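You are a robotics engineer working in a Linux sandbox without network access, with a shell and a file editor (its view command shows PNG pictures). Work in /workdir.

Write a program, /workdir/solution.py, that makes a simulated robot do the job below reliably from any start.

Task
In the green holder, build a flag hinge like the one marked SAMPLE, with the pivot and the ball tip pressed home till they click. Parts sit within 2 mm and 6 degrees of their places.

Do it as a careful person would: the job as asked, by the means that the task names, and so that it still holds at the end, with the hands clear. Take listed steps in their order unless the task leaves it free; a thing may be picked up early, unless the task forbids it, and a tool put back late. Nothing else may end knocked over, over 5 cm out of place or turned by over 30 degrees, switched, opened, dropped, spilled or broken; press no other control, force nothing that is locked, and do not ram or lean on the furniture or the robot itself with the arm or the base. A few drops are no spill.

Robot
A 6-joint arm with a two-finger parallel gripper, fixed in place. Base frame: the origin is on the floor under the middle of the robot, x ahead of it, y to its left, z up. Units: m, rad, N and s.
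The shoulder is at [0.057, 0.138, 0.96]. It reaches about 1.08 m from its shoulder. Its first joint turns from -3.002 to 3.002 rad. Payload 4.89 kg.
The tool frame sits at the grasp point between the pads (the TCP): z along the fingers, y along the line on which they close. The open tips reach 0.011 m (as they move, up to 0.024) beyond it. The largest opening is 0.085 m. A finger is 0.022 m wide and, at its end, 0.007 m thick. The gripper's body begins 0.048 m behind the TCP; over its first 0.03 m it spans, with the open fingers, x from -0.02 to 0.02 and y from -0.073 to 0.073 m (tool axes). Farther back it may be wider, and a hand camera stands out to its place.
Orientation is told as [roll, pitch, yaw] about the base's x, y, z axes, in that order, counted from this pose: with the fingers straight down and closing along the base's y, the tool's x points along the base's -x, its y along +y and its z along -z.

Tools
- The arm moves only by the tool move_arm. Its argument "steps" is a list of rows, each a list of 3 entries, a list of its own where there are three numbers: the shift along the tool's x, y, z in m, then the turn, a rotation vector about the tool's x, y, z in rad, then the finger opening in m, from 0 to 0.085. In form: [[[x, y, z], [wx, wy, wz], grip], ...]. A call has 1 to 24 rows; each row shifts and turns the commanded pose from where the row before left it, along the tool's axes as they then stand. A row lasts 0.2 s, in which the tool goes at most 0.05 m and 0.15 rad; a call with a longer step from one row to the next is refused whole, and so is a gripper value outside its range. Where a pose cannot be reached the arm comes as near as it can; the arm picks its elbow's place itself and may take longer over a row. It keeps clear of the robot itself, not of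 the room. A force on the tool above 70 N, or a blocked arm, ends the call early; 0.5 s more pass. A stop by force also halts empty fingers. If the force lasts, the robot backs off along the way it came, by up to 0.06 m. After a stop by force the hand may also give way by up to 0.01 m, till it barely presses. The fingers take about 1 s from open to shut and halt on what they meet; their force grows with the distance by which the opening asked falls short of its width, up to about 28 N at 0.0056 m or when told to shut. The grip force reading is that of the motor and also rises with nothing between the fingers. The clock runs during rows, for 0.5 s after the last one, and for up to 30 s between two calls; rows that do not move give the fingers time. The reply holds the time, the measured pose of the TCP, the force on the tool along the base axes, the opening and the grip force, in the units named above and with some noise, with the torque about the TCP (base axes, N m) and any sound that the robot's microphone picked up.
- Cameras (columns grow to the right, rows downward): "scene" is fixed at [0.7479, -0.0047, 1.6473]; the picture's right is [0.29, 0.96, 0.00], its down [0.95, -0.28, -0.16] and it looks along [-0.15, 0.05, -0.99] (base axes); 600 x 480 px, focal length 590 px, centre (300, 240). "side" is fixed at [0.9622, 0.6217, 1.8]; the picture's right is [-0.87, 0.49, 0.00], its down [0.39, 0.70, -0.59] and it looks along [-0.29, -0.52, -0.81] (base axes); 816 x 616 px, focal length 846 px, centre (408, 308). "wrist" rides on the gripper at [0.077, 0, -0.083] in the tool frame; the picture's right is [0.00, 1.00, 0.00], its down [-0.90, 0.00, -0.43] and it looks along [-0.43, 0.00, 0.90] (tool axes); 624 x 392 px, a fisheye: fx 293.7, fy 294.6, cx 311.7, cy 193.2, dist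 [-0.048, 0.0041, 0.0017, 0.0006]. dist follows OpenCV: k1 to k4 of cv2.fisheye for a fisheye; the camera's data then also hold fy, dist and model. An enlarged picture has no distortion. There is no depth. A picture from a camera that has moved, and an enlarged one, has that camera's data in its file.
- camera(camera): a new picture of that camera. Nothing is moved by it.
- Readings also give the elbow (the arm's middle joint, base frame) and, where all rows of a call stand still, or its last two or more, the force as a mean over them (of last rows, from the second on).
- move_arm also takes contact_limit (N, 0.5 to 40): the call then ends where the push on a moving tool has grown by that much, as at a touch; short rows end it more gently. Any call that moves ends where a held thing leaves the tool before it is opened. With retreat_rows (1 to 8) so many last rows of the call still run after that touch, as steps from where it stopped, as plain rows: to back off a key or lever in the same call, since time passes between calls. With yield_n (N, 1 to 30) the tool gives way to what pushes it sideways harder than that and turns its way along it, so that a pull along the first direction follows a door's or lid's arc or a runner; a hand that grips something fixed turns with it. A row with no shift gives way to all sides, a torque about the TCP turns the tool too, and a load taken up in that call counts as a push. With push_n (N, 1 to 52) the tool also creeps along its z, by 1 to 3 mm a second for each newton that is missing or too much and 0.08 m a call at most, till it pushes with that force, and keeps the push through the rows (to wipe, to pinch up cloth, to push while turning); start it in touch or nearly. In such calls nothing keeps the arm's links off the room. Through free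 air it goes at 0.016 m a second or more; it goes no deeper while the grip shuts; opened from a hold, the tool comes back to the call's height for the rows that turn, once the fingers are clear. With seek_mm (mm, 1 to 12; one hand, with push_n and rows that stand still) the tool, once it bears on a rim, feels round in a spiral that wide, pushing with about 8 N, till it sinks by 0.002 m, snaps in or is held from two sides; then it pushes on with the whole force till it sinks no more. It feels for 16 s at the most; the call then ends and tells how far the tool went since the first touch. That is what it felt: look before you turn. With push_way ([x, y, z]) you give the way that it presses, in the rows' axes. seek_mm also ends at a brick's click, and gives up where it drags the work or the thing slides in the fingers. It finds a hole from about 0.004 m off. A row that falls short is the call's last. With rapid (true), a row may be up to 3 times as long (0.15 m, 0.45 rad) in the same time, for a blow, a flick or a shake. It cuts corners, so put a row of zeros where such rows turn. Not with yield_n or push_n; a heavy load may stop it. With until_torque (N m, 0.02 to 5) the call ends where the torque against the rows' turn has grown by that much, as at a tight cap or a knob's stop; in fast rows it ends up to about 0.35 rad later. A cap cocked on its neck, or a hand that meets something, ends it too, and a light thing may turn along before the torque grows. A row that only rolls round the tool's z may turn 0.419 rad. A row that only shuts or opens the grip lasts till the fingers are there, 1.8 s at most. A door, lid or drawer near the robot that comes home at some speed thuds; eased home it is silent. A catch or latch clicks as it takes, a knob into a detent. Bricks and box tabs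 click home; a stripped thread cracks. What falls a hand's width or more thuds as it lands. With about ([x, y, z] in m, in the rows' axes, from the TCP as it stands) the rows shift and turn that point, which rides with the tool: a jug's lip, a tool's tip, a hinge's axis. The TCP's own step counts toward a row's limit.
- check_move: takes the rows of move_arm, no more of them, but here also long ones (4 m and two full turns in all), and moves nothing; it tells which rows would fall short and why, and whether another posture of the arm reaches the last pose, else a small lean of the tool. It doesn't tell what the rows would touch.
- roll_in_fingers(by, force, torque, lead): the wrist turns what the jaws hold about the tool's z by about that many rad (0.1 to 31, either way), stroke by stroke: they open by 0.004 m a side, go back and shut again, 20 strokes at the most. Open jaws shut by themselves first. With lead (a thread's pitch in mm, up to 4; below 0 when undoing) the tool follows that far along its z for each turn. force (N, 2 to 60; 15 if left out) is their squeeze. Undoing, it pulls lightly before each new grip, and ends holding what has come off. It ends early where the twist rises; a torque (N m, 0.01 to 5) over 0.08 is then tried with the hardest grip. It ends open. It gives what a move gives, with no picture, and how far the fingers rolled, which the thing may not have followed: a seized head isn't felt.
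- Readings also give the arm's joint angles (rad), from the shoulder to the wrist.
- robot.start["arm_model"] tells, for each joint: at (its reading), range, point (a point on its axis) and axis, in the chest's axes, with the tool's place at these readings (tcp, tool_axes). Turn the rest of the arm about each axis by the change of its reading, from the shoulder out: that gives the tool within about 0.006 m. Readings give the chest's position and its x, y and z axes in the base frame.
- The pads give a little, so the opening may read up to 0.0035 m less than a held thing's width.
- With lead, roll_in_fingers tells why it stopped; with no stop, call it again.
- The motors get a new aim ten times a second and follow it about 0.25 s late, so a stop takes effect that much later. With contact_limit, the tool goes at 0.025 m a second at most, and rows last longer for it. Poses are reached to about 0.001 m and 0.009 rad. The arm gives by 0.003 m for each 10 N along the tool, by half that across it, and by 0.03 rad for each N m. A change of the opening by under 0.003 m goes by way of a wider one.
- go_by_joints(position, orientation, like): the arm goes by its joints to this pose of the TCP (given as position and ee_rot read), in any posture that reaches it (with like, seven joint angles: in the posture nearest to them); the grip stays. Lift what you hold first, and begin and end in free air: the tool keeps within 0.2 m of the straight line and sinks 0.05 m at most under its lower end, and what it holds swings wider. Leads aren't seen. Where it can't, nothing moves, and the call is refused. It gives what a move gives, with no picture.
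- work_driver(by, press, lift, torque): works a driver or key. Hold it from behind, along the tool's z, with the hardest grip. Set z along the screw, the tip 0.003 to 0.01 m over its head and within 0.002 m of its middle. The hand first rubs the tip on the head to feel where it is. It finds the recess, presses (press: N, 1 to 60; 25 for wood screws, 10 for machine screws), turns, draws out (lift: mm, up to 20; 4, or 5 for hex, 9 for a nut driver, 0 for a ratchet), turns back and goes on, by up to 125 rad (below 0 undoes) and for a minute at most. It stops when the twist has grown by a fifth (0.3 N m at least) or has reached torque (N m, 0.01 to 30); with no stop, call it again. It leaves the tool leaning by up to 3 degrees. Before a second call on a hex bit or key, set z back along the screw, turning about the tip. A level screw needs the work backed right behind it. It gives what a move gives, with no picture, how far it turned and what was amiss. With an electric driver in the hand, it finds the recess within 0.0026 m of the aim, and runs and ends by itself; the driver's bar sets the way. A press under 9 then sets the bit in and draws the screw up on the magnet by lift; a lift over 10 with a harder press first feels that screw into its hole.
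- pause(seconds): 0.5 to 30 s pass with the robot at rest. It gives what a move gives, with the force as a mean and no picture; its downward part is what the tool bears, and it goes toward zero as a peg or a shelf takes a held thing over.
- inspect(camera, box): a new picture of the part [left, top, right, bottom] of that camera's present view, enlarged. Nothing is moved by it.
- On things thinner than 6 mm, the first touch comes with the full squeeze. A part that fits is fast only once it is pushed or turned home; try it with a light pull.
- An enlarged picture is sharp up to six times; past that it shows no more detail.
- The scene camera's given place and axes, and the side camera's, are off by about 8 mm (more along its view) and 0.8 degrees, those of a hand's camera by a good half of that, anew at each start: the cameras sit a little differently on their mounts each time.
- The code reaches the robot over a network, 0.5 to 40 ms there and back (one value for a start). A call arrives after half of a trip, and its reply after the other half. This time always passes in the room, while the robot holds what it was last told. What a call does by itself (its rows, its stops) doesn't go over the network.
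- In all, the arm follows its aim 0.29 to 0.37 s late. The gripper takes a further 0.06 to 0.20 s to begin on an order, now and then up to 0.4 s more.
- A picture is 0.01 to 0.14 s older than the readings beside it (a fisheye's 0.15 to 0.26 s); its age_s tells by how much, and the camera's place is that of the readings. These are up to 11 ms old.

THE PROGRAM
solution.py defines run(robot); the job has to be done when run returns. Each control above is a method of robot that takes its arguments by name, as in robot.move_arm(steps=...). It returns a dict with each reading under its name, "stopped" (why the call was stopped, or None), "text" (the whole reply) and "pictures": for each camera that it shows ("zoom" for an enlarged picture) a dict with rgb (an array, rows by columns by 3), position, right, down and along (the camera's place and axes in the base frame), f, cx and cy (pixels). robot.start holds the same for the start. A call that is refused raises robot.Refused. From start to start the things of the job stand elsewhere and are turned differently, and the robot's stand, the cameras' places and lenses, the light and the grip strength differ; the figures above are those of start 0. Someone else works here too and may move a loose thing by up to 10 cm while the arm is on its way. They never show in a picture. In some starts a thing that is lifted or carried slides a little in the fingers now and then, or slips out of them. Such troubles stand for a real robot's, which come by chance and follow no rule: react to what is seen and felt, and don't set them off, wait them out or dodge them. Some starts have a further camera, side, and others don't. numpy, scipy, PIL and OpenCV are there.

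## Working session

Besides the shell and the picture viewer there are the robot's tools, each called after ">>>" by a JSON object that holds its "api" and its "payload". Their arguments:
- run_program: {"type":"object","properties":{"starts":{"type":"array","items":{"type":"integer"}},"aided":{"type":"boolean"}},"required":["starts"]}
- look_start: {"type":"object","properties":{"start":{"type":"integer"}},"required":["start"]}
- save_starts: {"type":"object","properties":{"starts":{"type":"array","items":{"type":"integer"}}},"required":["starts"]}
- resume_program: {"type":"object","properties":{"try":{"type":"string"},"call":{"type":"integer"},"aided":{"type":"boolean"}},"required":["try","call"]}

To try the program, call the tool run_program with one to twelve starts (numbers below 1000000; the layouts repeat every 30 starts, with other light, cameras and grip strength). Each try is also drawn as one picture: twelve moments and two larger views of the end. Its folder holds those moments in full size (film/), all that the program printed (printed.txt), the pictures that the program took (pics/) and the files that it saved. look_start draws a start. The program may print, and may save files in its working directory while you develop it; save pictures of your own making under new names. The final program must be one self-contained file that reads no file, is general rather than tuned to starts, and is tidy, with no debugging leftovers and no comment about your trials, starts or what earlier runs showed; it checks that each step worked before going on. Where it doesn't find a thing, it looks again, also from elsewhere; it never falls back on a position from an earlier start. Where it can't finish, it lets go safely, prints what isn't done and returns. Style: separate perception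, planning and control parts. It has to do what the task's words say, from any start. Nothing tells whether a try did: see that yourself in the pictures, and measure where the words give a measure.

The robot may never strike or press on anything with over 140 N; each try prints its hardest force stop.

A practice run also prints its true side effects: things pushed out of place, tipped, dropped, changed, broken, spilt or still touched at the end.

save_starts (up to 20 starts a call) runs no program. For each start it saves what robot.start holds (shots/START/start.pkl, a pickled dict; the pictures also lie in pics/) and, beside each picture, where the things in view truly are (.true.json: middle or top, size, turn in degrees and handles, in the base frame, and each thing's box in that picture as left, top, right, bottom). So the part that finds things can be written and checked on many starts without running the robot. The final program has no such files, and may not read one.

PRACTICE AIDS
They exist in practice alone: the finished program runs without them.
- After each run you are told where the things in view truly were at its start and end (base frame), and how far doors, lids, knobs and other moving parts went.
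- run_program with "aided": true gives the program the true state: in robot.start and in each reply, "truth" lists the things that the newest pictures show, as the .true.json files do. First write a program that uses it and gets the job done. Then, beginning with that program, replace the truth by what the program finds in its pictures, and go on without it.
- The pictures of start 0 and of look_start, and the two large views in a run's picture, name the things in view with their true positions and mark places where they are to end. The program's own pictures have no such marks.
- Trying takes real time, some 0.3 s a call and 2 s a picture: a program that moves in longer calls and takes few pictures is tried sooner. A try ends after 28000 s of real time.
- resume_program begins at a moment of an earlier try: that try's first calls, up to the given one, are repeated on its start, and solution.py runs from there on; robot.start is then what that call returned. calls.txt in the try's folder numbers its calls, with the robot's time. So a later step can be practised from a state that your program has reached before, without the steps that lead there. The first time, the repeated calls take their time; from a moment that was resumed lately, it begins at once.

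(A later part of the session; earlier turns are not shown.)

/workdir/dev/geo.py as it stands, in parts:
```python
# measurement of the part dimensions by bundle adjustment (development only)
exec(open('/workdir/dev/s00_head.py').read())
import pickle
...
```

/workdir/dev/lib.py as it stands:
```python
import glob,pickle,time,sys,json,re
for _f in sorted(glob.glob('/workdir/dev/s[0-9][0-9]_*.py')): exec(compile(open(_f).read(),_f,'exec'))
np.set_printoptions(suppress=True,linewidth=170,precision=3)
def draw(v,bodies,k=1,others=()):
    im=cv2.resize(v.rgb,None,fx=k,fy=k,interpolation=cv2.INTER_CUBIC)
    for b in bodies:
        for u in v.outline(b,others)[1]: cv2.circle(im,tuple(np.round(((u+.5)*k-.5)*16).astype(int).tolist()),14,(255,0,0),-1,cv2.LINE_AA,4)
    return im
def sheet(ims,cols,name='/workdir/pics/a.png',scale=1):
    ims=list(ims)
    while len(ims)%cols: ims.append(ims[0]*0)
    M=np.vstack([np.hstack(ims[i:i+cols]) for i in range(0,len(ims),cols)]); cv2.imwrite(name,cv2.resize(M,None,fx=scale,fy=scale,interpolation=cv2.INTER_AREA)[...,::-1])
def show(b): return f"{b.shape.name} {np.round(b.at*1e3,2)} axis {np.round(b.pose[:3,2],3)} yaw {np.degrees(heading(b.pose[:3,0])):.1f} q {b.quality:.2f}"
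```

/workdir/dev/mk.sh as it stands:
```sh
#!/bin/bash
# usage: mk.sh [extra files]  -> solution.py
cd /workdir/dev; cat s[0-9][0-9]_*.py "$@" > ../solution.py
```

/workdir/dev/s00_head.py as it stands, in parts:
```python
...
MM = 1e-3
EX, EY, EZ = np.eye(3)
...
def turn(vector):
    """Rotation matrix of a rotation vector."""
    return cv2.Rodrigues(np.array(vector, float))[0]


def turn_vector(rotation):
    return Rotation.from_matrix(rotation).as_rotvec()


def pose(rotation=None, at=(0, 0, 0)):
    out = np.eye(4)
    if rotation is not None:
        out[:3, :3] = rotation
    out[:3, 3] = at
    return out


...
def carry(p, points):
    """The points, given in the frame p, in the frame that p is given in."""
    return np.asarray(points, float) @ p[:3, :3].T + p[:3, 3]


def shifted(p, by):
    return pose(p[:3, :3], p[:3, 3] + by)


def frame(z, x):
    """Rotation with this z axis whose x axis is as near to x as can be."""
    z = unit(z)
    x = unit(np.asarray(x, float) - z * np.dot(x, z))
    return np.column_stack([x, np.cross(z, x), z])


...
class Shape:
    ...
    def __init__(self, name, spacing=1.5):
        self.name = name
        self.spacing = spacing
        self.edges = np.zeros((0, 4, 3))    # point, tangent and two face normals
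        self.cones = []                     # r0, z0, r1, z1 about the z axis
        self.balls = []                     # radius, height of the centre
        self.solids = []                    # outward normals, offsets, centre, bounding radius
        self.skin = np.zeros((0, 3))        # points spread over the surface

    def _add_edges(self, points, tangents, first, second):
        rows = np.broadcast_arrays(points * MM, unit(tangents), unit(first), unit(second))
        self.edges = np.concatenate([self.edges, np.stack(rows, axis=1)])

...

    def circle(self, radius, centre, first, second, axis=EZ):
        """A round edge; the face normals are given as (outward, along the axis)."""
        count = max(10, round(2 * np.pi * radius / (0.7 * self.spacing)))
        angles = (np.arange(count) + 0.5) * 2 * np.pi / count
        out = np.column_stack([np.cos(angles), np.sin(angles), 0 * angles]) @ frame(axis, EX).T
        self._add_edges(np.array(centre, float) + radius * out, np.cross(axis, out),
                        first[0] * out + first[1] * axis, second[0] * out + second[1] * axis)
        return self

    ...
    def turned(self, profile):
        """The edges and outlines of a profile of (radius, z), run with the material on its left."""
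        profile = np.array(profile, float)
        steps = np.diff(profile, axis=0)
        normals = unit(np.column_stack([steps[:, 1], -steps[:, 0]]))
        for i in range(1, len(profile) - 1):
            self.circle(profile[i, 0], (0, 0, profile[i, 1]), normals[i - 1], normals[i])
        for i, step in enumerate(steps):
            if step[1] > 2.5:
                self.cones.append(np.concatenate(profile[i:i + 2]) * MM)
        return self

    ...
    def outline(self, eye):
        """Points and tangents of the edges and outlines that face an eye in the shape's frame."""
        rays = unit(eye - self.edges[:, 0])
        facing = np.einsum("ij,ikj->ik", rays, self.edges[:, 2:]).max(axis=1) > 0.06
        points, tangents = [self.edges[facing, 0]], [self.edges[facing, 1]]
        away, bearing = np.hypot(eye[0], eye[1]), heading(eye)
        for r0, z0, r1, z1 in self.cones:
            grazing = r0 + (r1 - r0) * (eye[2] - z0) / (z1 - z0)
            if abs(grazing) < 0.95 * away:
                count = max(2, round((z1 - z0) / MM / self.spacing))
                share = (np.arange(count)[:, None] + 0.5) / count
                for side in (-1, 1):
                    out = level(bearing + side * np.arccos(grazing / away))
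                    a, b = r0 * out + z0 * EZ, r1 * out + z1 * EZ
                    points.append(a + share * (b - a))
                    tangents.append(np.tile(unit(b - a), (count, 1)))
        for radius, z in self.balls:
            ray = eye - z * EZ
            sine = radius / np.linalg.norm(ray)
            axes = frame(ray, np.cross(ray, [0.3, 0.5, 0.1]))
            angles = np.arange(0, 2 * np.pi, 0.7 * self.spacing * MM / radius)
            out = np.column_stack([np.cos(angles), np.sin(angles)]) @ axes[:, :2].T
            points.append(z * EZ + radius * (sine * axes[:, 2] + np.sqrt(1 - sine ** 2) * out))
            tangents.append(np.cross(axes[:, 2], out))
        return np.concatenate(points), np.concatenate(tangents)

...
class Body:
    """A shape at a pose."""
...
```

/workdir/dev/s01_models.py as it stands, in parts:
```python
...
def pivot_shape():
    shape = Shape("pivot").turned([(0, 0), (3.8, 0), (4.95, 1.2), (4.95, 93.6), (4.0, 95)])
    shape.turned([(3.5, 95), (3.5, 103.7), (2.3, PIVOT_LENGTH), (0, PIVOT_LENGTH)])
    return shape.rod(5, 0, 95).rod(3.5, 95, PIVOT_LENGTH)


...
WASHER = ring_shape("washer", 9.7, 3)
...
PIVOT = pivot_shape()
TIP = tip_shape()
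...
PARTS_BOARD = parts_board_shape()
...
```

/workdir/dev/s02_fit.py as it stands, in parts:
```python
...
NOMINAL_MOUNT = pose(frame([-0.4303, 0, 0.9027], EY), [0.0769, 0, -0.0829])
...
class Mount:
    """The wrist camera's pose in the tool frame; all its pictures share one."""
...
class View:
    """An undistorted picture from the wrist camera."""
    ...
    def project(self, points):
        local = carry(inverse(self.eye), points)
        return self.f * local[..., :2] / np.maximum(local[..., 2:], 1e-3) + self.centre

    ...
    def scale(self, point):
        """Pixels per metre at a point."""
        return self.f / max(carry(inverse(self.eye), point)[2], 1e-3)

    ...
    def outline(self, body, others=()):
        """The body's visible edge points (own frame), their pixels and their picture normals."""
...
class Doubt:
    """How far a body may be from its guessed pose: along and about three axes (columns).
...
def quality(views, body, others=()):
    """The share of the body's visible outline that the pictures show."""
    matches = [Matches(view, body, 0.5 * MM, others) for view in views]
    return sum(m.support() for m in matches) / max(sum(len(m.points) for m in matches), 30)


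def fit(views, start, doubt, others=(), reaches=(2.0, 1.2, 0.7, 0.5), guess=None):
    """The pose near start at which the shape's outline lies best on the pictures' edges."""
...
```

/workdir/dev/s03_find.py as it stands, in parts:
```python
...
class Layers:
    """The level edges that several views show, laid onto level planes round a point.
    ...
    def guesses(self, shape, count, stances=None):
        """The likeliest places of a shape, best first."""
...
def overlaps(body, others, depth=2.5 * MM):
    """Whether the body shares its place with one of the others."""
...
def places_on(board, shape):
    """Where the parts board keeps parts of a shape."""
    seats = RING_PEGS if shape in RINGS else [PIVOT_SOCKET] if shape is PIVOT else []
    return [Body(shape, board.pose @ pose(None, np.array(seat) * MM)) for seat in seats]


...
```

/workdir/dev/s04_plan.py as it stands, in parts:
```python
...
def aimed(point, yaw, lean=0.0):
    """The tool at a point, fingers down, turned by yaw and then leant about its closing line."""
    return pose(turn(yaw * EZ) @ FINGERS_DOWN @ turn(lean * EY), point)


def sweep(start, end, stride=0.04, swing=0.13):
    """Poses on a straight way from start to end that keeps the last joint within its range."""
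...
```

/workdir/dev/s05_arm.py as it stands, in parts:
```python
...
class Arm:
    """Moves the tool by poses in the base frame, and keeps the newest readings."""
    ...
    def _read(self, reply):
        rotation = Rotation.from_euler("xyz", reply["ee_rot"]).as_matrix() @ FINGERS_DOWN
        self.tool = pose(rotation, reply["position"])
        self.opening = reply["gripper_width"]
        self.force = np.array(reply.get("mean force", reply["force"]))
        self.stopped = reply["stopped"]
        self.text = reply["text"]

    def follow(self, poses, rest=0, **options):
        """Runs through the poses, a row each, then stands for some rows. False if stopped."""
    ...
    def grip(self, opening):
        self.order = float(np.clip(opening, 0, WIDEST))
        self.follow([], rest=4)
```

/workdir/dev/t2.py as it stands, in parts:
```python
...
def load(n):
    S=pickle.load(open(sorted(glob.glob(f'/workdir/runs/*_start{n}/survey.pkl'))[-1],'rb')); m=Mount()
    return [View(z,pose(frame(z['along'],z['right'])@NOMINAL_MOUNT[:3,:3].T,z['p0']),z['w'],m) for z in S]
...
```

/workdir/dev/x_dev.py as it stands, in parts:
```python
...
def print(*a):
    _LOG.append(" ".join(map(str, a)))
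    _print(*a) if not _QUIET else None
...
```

View /workdir/pics/a.png

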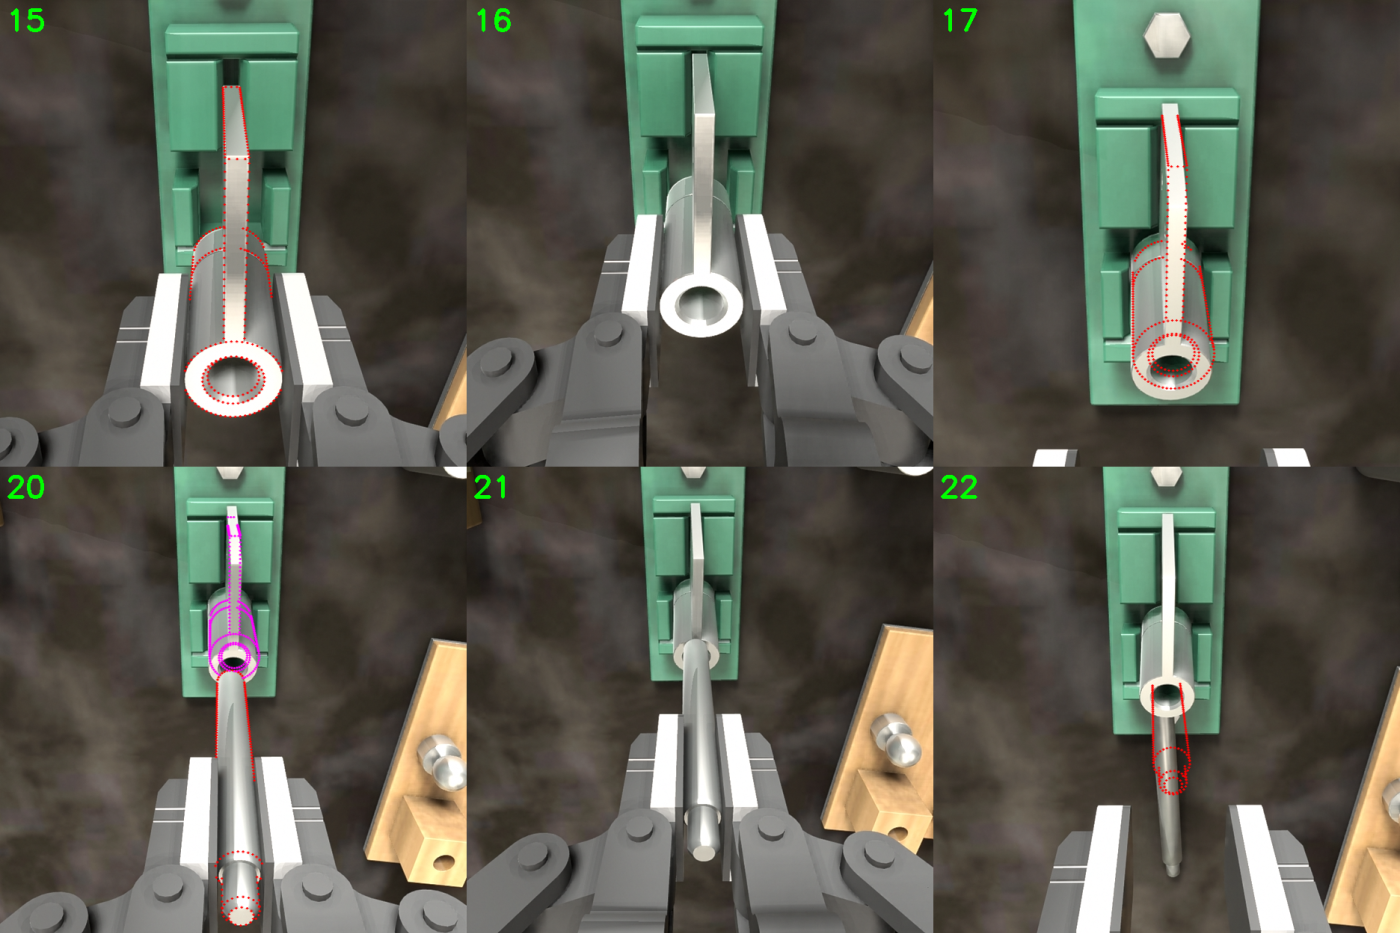

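```bash
cd /workdir/dev; cat >> lib.py <<'E'
def views_of(run):
    D=pickle.load(open(glob.glob('/workdir/runs/'+run)[0]+'/views.pkl','rb')); m=Mount(); m.pose=D['mount']
    class L(dict):
        def __missing__(s,i):
            z=D['views'][i]; s[i]=View(dict(z,rgb=cv2.imdecode(z['jpg'],1)),z['tool'],z['w'],m); return s[i]
    F={}
    for j,name,p,px in D['fits']: F[j,name]=p
    return L(),F
def crop(v,point,half,bodies=(),out=470,others=()):
    u=v.project(np.array(point)); h=half*v.scale(point); k=out/(2*h)
    im=cv2.warpAffine(v.rgb,np.array([[k,0,out/2-k*u[0]],[0,k,out/2-k*u[1]]]),(out,out),flags=cv2.INTER_CUBIC)
    for b in bodies:
        for p in v.outline(b,others)[1]: cv2.circle(im,tuple(np.round(((p-u)*k+out/2)*16).astype(int).tolist()),18,(255,0,0),-1,cv2.LINE_AA,4)
    return im
E
cat > t5.py <<'E'
exec(open('/workdir/dev/lib.py').read())
V,F=views_of('007_start0')
b=Body(PIVOT,pose(None,[.7491,.2042,.76]))
h=Body(PIVOT,F[20,'pivot'])
sheet([crop(V[19],carry(b.pose,[0,0,.097]),.012,[b]),crop(V[18],carry(b.pose,[0,0,.097]),.012,[b]),crop(V[19],carry(b.pose,[0,0,.05]),.025,[b]),crop(V[20],carry(h.pose,[0,0,.097]),.012,[h]),crop(V[20],carry(h.pose,[0,0,.01]),.012,[h]),crop(V[22],[.86,.14,.76],.06)],3)
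E
python t5.py
```

```text
(no output)
```

View /workdir/pics/a.png

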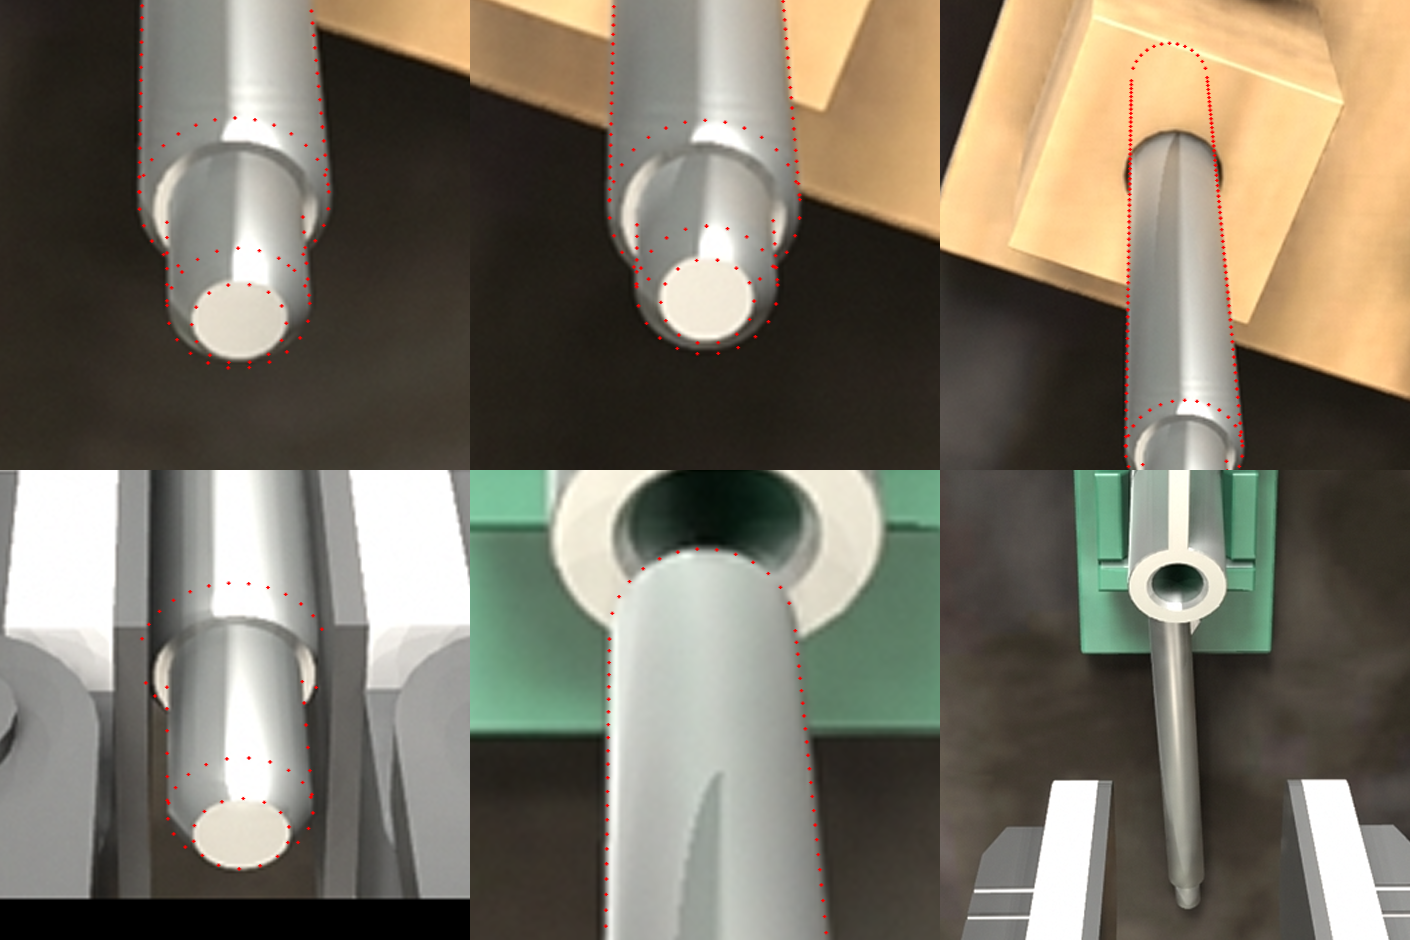

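```bash
cd /workdir/dev; cat > x_e1.py <<'E'

def run(robot):
    arm = Arm(robot); arm.order = 0.0
    def rep(n): print(n, np.round(arm.tool[:3,3]*1e3,1), np.round(turn_vector(arm.tool[:3,:3]@aimed((0,0,0),np.pi/2)[:3,:3].T)*1e3), arm.force, arm.opening, arm.stopped, [l for l in arm.text.split("\n") if l.split(":")[0] not in ("clock","position","ee_rot","force","torque","gripper_width","grip_force","joint angles","elbow","chest position","chest axes","mean force","joints allow a turn about the tool's z of")])
    rep("start")
    for i in range(2):
        arm.follow([], rest=3); rep("still")
    for i in range(3):
        arm.follow([shifted(arm.tool, 0.0002*EZ)], rest=2); rep("tiny")
    for i in range(5):
        arm.follow([], rest=3, push_n=8 if i < 3 else 15); rep("push")
    robot.inspect(camera="wrist", box=[232,120,392,280])
    arm.grip(0.03); rep("open")
    arm.follow(sweep(arm.tool, shifted(arm.tool, 0.05*EZ)), rest=2); rep("up")
    robot.inspect(camera="wrist", box=[232,120,392,280])
E
./mk.sh x_e1.py
```

```text
(no output)
```

>>> {"api": "resume_program", "payload": {"try": "007_start0", "call": 46}}

```text
start 0: the program ran to its end; ended at 118 s after 14 calls; force stops 0; side effects: none; picture: runs/008_start0/film.png
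truly, at the start (base frame, m): short hinge wing middle [0.706, -0.068, 0.773], turned 164.0 degrees; brass washer middle [0.702, 0.222, 0.771], turned -98.0 degrees; black ball race middle [0.696, 0.176, 0.774], turned -98.0 degrees; brass washer middle [0.689, 0.131, 0.771], turned -98.0 degrees; long hinge wing middle [0.743, 0.009, 0.772], turned 179.0 degrees; stepped pivot middle [0.749, 0.204, 0.812], turned -98.0 degrees; ball tip middle [0.749, 0.158, 0.775], turned 85.0 degrees; parts board middle [0.718, 0.173, 0.772], turned -98.0 degrees
truly, at the end (base frame, m): short hinge wing middle [0.86, 0.069, 0.787], turned -90.0 degrees; brass washer middle [0.702, 0.222, 0.771], turned -98.0 degrees; black ball race middle [0.696, 0.176, 0.774], turned -98.0 degrees; brass washer middle [0.689, 0.131, 0.771], turned -98.0 degrees; long hinge wing middle [0.743, 0.009, 0.772], turned 179.0 degrees; stepped pivot middle [0.749, 0.204, 0.812], turned -98.0 degrees; ball tip middle [0.749, 0.158, 0.775], turned 85.0 degrees; parts board middle [0.718, 0.173, 0.772], turned -98.0 degrees; parts board middle [0.82, -0.105, 0.768], turned -90.0 degrees; raking hook middle [1.24, 0.229, 0.937], turned -87.0 degrees
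truly, parts that move: press ram slides from 0 (shut) to 86 (open) mm: -0 at the start, -0 to -0 on the way, -0 at the end
start [859.8  82.8 823.7] [ 7. -9.  0.] [ 0.21 -0.13 -1.48] 0.0201 None []
still [859.8  82.8 823.7] [ 7. -9.  0.] [ 0.13 -0.33 -1.5 ] 0.0201 None []
still [859.8  82.8 823.7] [ 7. -9.  0.] [-0.31  0.34 -1.32] 0.0201 None []
tiny [860.   82.7 824.4] [ 7. -9.  0.] [ 0.23  0.04 -1.51] 0.0201 None []
tiny [860.   82.7 824.3] [ 7. -9.  0.] [ 0.11 -0.05 -1.29] 0.0201 None []
tiny [860.   82.7 824.3] [ 7. -9.  0.] [ 0.21 -0.05 -1.3 ] 0.0201 None []
push [860.   84.4 816.2] [ 9. -9.  0.] [-0.11  1.67  0.23] 0.0201 None []
push [860.1  85.7 813.5] [12. -9.  1.] [-0.53  5.84  2.57] 0.0201 None []
push [859.9  86.4 810.7] [14. -9.  2.] [-0.92  8.02  3.23] 0.0201 None []
push [860.1  87.  805.6] [ 14. -11.   2.] [-1.43  9.74  5.47] 0.0201 None []
push [860.2  86.5 804.6] [ 14. -11.   2.] [-2.8   8.97 11.2 ] 0.0201 None []
open [860.2  86.5 804.7] [ 16. -11.   2.] [-0.1   0.14  0.12] 0.0305 None []
up [859.4  81.5 848.4] [ 7. -7.  1.] [-0.25 -0.03  0.11] 0.0305 None []
```

```bash
cd /workdir; ls runs/008_start0/pics runs/008_start0/film | head -30; python - <<'E'
exec(open('dev/lib.py').read())
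f=sorted(glob.glob('runs/008_start0/pics/*zoom*.png'))[-2:]
L=pickle.load(open('/workdir/runs/004_start0/geo0.pkl','rb'))
ims=[cv2.imread(x)[...,::-1] for x in f]
ims+=[cv2.resize(L[2]['rgb'][330:590,180:440],(624,624),interpolation=cv2.INTER_CUBIC),cv2.resize(L[4]['rgb'][170:430,100:360],(624,624),interpolation=cv2.INTER_CUBIC)]
sheet(ims,2)
E
```

```text
runs/008_start0/film:
00_0s.png
01_8s.png
02_23s.png
03_29s.png
04_35s.png
05_49s.png
06_75s.png
07_87s.png
08_94s.png
09_100s.png
10_113s.png
11_118s.png

runs/008_start0/pics:
072_zoom.json
072_zoom.png
075_zoom.json
075_zoom.png
```

View /workdir/pics/a.png

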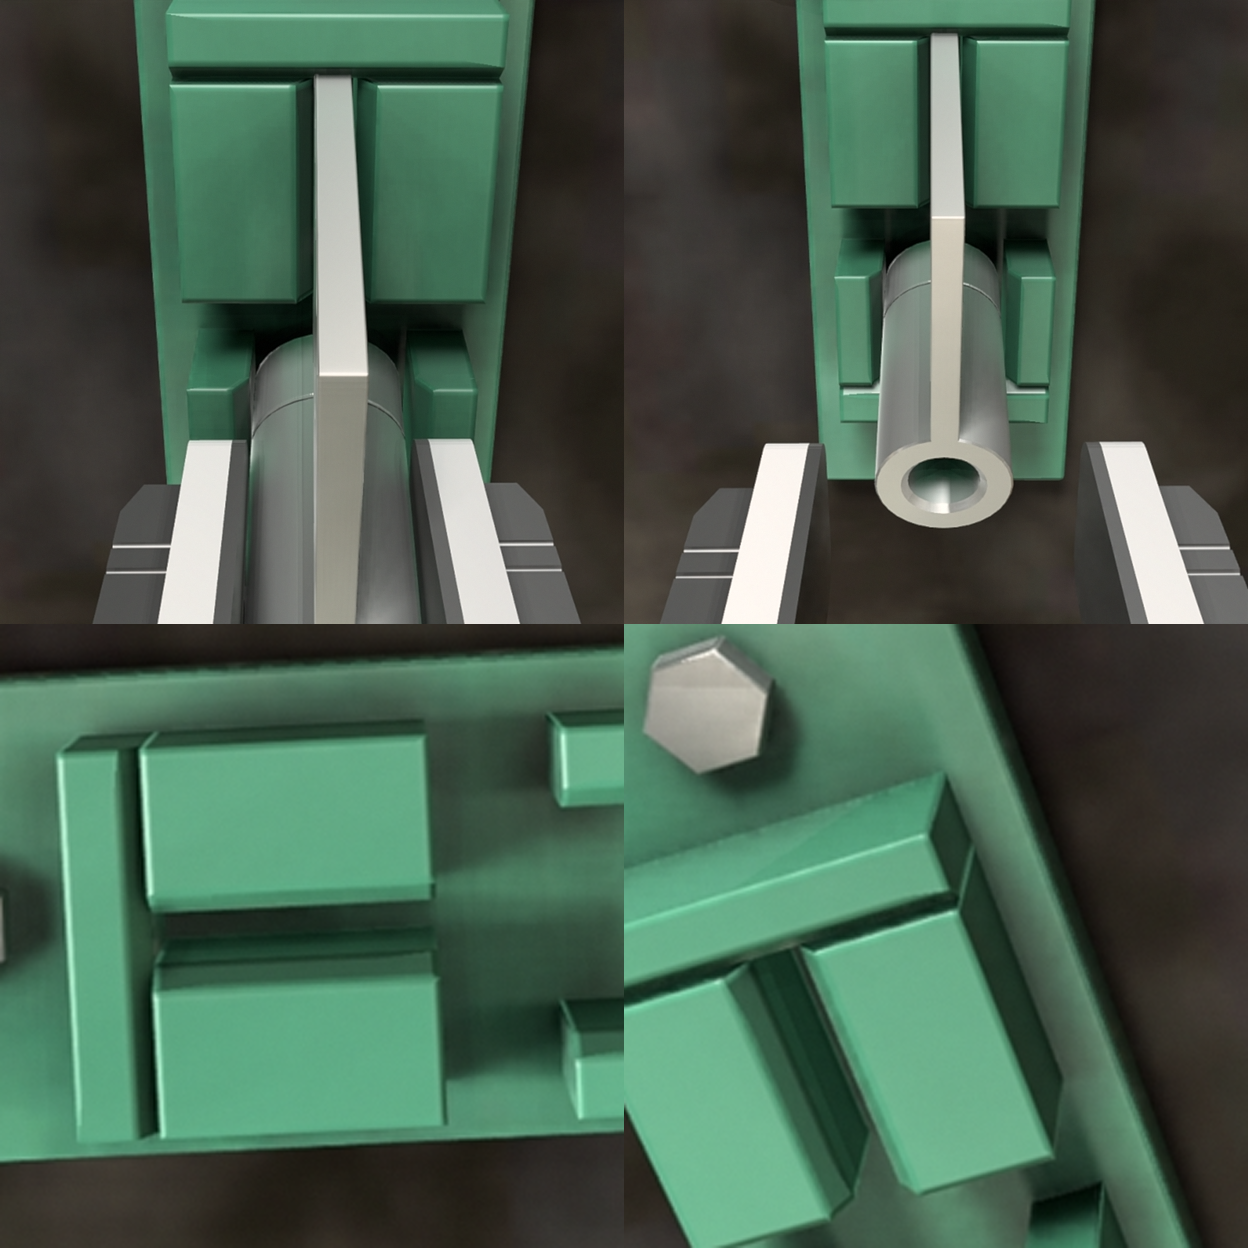

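```bash
cd /workdir/dev; cat > x_e2.py <<'E'

def run(robot):
    arm = Arm(robot); arm.order = 0.0
    aim = arm.tool.copy(); q0=np.array(robot.start['joint angles'])
    def mv(n, d, rows=1, rest=2, **kw):
        nonlocal aim
        d = np.array(d) * MM
        r = robot.move_arm(steps=[[list(aim[:3,:3].T @ d / rows), [0,0,0], 0.0]] * rows + [[[0,0,0],[0,0,0],0.0]] * rest, **kw); arm._read(r)
        aim = shifted(aim, d)
        print(n, *np.round(d*1e3,1), "|", *np.round((arm.tool[:3,3]-aim[:3,3])*1e3,1), "|", *np.round(turn_vector(arm.tool[:3,:3]@aim[:3,:3].T)*1e3).astype(int))
    mv("up", [0,0,80], 2)
    for i in range(4): mv("dn", [0,0,-10])
    for i in range(4): mv("dn", [0,0,-2])
    for i in range(5): mv("y", [0,0.3,0])
    for i in range(3): mv("y", [0,-1,0])
    for i in range(4): mv("x", [0.3,0,0])
    for i in range(3): mv("x", [-1,0,0])
    for i in range(2): mv("ud", [0,0,10]); mv("ud", [0,0,-10])
    mv("rest", [0,0,0], rest=10)
    for i in range(3): mv("cl", [0,0,-5], contact_limit=6)
    mv("up", [0,0,60], 2)
    for i in range(3): mv("push", [0,0,0], push_n=5)
E
./mk.sh x_e2.py
```

```text
(no output)
```

>>> {"api": "resume_program", "payload": {"try": "007_start0", "call": 46}}

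```text
start 0: the program ran to its end; ended at 148 s after 36 calls; force stops 0; side effects: fl short is still touched; picture: runs/009_start0/film.png
truly, at the start (base frame, m): short hinge wing middle [0.706, -0.068, 0.773], turned 164.0 degrees; brass washer middle [0.702, 0.222, 0.771], turned -98.0 degrees; black ball race middle [0.696, 0.176, 0.774], turned -98.0 degrees; brass washer middle [0.689, 0.131, 0.771], turned -98.0 degrees; long hinge wing middle [0.743, 0.009, 0.772], turned 179.0 degrees; stepped pivot middle [0.749, 0.204, 0.812], turned -98.0 degrees; ball tip middle [0.749, 0.158, 0.775], turned 85.0 degrees; parts board middle [0.718, 0.173, 0.772], turned -98.0 degrees
truly, at the end (base frame, m): short hinge wing middle [0.859, 0.062, 0.859], turned -90.0 degrees; brass washer middle [0.702, 0.222, 0.771], turned -98.0 degrees; black ball race middle [0.696, 0.176, 0.774], turned -98.0 degrees; brass washer middle [0.689, 0.131, 0.771], turned -98.0 degrees; long hinge wing middle [0.743, 0.009, 0.772], turned 179.0 degrees; stepped pivot middle [0.749, 0.204, 0.812], turned -98.0 degrees; ball tip middle [0.749, 0.158, 0.775], turned 85.0 degrees; parts board middle [0.718, 0.173, 0.772], turned -98.0 degrees; parts board middle [0.82, -0.105, 0.768], turned -90.0 degrees; raking hook middle [1.24, 0.229, 0.937], turned -87.0 degrees
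up 0.0 0.0 80.0 | -1.2 0.4 -0.1 | 0 0 0
dn 0.0 0.0 -10.0 | -0.9 0.5 0.3 | 0 0 0
dn 0.0 0.0 -10.0 | 0.1 0.1 0.2 | 0 0 0
dn 0.0 0.0 -10.0 | 0.1 0.3 0.0 | 0 0 0
dn 0.0 0.0 -10.0 | -0.9 0.4 0.1 | 0 0 0
dn 0.0 0.0 -2.0 | -0.3 -0.9 0.4 | 0 0 0
dn 0.0 0.0 -2.0 | -0.1 -0.7 0.5 | 0 0 0
dn 0.0 0.0 -2.0 | 0.0 0.3 -0.1 | 0 0 0
dn 0.0 0.0 -2.0 | -0.1 -0.5 -0.1 | 0 0 0
y 0.0 0.3 0.0 | -0.1 -0.8 -0.1 | 0 0 0
y 0.0 0.3 0.0 | 0.0 -1.0 0.6 | 0 0 0
y 0.0 0.3 0.0 | 0.5 -0.5 1.1 | 0 0 0
y 0.0 0.3 0.0 | -0.5 -0.4 0.6 | 0 0 0
y 0.0 0.3 0.0 | -0.5 -0.8 0.5 | 0 0 0
y 0.0 -1.0 0.0 | -0.5 0.3 0.5 | 0 0 0
y 0.0 -1.0 0.0 | 0.2 -0.1 -0.1 | 0 0 0
y 0.0 -1.0 0.0 | 0.7 -0.3 0.6 | 0 0 0
x 0.3 0.0 0.0 | 0.4 -0.3 0.6 | 0 0 0
x 0.3 0.0 0.0 | 0.1 -0.3 0.6 | 0 0 0
x 0.3 0.0 0.0 | -0.2 -0.3 0.6 | 0 0 0
x 0.3 0.0 0.0 | -0.5 -0.3 0.6 | 0 0 0
x -1.0 0.0 0.0 | -0.1 -0.1 0.6 | 0 0 0
x -1.0 0.0 0.0 | -0.2 -1.0 0.3 | 0 0 0
x -1.0 0.0 0.0 | 0.8 -0.9 0.3 | 0 0 0
ud 0.0 0.0 10.0 | 0.1 0.2 0.5 | 0 0 0
ud 0.0 0.0 -10.0 | 0.1 -0.7 0.7 | 0 0 0
ud 0.0 0.0 10.0 | 0.1 0.4 0.7 | 0 0 0
ud 0.0 0.0 -10.0 | 0.4 -0.4 0.8 | 0 0 0
rest 0.0 0.0 0.0 | 0.4 -0.4 0.8 | 0 0 0
cl 0.0 0.0 -5.0 | 0.4 -0.3 0.0 | 0 0 0
cl 0.0 0.0 -5.0 | 0.7 -0.5 0.7 | 0 0 0
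cl 0.0 0.0 -5.0 | -0.3 0.1 1.0 | 0 0 0
up 0.0 0.0 60.0 | 0.8 -1.3 1.0 | 0 0 0
push 0.0 0.0 0.0 | 0.8 -1.1 -5.1 | 0 0 0
push 0.0 0.0 0.0 | 1.1 -1.0 -11.5 | 0 0 0
push 0.0 0.0 0.0 | 1.1 -0.9 -17.6 | 0 0 0
```

```bash
cd /workdir/dev; python - <<'E'
s=open('s00_head.py').read()
s=s.replace('''        self.cones = [] ''','''        self.sharp = np.zeros(0, bool)      # a rounded edge shows only as an outline
        self.cones = [] ''')
s=s.replace('''    def _add_edges(self, points, tangents, first, second):
''','''    def _add_edges(self, points, tangents, first, second, sharp=True):
        self.sharp = np.append(self.sharp, [sharp] * len(points))
''')
s=s.replace("def circle(self, radius, centre, first, second, axis=EZ):","def circle(self, radius, centre, first, second, axis=EZ, sharp=True):")
s=s.replace("second[0] * out + second[1] * axis)","second[0] * out + second[1] * axis, sharp)")
s=s.replace('''            self.circle(profile[i, 0], (0, 0, profile[i, 1]), normals[i - 1], normals[i])
''','''            first, second = normals[i - 1:i + 1]
            self.circle(profile[i, 0], (0, 0, profile[i, 1]), first, second, sharp=min(first[0], second[0]) < 0.5)
''')
s=s.replace('''        facing = np.einsum("ij,ikj->ik", rays, self.edges[:, 2:]).max(axis=1) > 0.06
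''','''        faces = np.einsum("ij,ikj->ik", rays, self.edges[:, 2:])
        facing = (faces.max(axis=1) > 0.06) & (self.sharp | (faces.min(axis=1) < 0))
''')
open('s00_head.py','w').write(s)
s=open('s01_models.py').read()
s=s.replace("[(0, 0), (3.8, 0), (4.95, 1.2), (4.95, 93.6), (4.0, 95)]","[(0, 0), (3.8, 0), (5, 1.2), (5, 94), (4.3, 95), (0, 95)]")
open('s01_models.py','w').write(s)
E
cat > t6.py <<'E'
exec(open('/workdir/dev/lib.py').read())
V,F=views_of('007_start0'); vs=[V[i] for i in range(8,13)]
B=Body(PARTS_BOARD,pose(turn(EZ*np.radians(-97.8)),[.7177,.1725,.7494]))
others=[B]+places_on(B,WASHER)+places_on(B,PIVOT)
Ly=Layers(vs,np.array([.8,.08,.7493]),np.array([.28,.55]))
for g in Ly.guesses(TIP,12):
    b=fit(vs,g,Doubt(.005,.1),others,reaches=(4,3,2,1.5)); print(show(g),'->',show(b),overlaps(b,others))
t=Body(TIP,pose(None,[.7488,.1577,.76])); print([round(quality([v],t,others),2) for v in vs])
b=Body(PIVOT,pose(None,[.7491,.2042,.76]))
for ii in ([18],[19],[18,19]): print(show(fit([V[i] for i in ii],b,Doubt((5*MM,5*MM,2*MM),.05),[B])))
L=pickle.load(open('/workdir/runs/004_start0/geo0.pkl','rb'))
G=[View(z,pose(frame(z['along'],z['right'])@NOMINAL_MOUNT[:3,:3].T,z['p0']),z['w'],V[0].mount) for z in L[25:30]]
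sheet([crop(v,t.middle,.03,[t],350) for v in vs[1:]]+[crop(v,t.middle,.02,[fit([v],t,Doubt(.001,.01))],350) for v in G[:3]+G[4:]],4)
E
python t6.py
```

```text
ball tip [690.  130.  759.3] axis [0. 0. 1.] yaw 0.0 q 0.63 -> ball tip [690.66 129.53 752.49] axis [-0.067  0.039  0.997] yaw -12.0 q 0.85 True
ball tip [702.  222.  759.3] axis [0. 0. 1.] yaw 0.0 q 0.61 -> ball tip [704.01 220.57 762.81] axis [-0.197  0.097  0.976] yaw -4.9 q 0.70 True
ball tip [696.  176.  759.3] axis [0. 0. 1.] yaw 0.0 q 0.58 -> ball tip [696.12 177.31 757.65] axis [-0.006 -0.063  0.998] yaw 6.0 q 0.69 True
ball tip [978.   -60.85 769.3 ] axis [ 0. -1.  0.] yaw 0.0 q 0.42 -> ball tip [971.73 -61.67 780.77] axis [ 0.072 -0.959 -0.272] yaw 4.5 q 0.24 False
ball tip [954.85 -82.   769.3 ] axis [1. 0. 0.] yaw 90.0 q 0.42 -> ball tip [956.2  -85.04 765.73] axis [0.974 0.123 0.19 ] yaw 97.0 q 0.33 False
ball tip [726.  -74.  759.3] axis [0. 0. 1.] yaw 0.0 q 0.40 -> ball tip [724.17 -74.72 755.48] axis [0.116 0.07  0.991] yaw -7.8 q 0.43 False
ball tip [748.  156.  759.3] axis [0. 0. 1.] yaw 0.0 q 0.36 -> ball tip [748.61 157.11 760.06] axis [0.009 0.012 1.   ] yaw 0.7 q 0.71 False
ball tip [691.92 166.63 769.3 ] axis [-0.259 -0.966  0.   ] yaw -15.0 q 0.35 -> ball tip [692.85 166.25 763.04] axis [-0.335 -0.942 -0.015] yaw -19.6 q 0.37 True
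ball tip [850.    34.85 769.3 ] axis [-0.  1.  0.] yaw -180.0 q 0.35 -> ball tip [849.81  34.17 764.74] axis [-0.022  0.999  0.049] yaw -178.8 q 0.45 False
ball tip [879.15 116.   759.3 ] axis [-1. -0.  0.] yaw -90.0 q 0.34 -> ball tip [879.16 115.65 758.84] axis [-0.996  0.08  -0.045] yaw -94.6 q 0.45 False
ball tip [664.85 148.   759.3 ] axis [1. 0. 0.] yaw 90.0 q 0.34 -> ball tip [664.53 150.54 751.41] axis [ 0.99  -0.137  0.04 ] yaw 82.1 q 0.77 True
ball tip [ 730.85 -448.    769.3 ] axis [1. 0. 0.] yaw 90.0 q 0.34 -> ball tip [ 731.56 -449.91  768.7 ] axis [ 0.995 -0.059 -0.075] yaw 86.6 q 0.40 False
[0.0, 0.0, 0.72, 0.58, 0.68]
pivot [749.   204.81 759.07] axis [ 0.001 -0.003  1.   ] yaw 0.0 q 0.86
pivot [749.01 204.33 759.41] axis [0. 0. 1.] yaw -0.0 q 0.85
pivot [749.01 204.56 759.24] axis [ 0.    -0.001  1.   ] yaw -0.0 q 0.86
```

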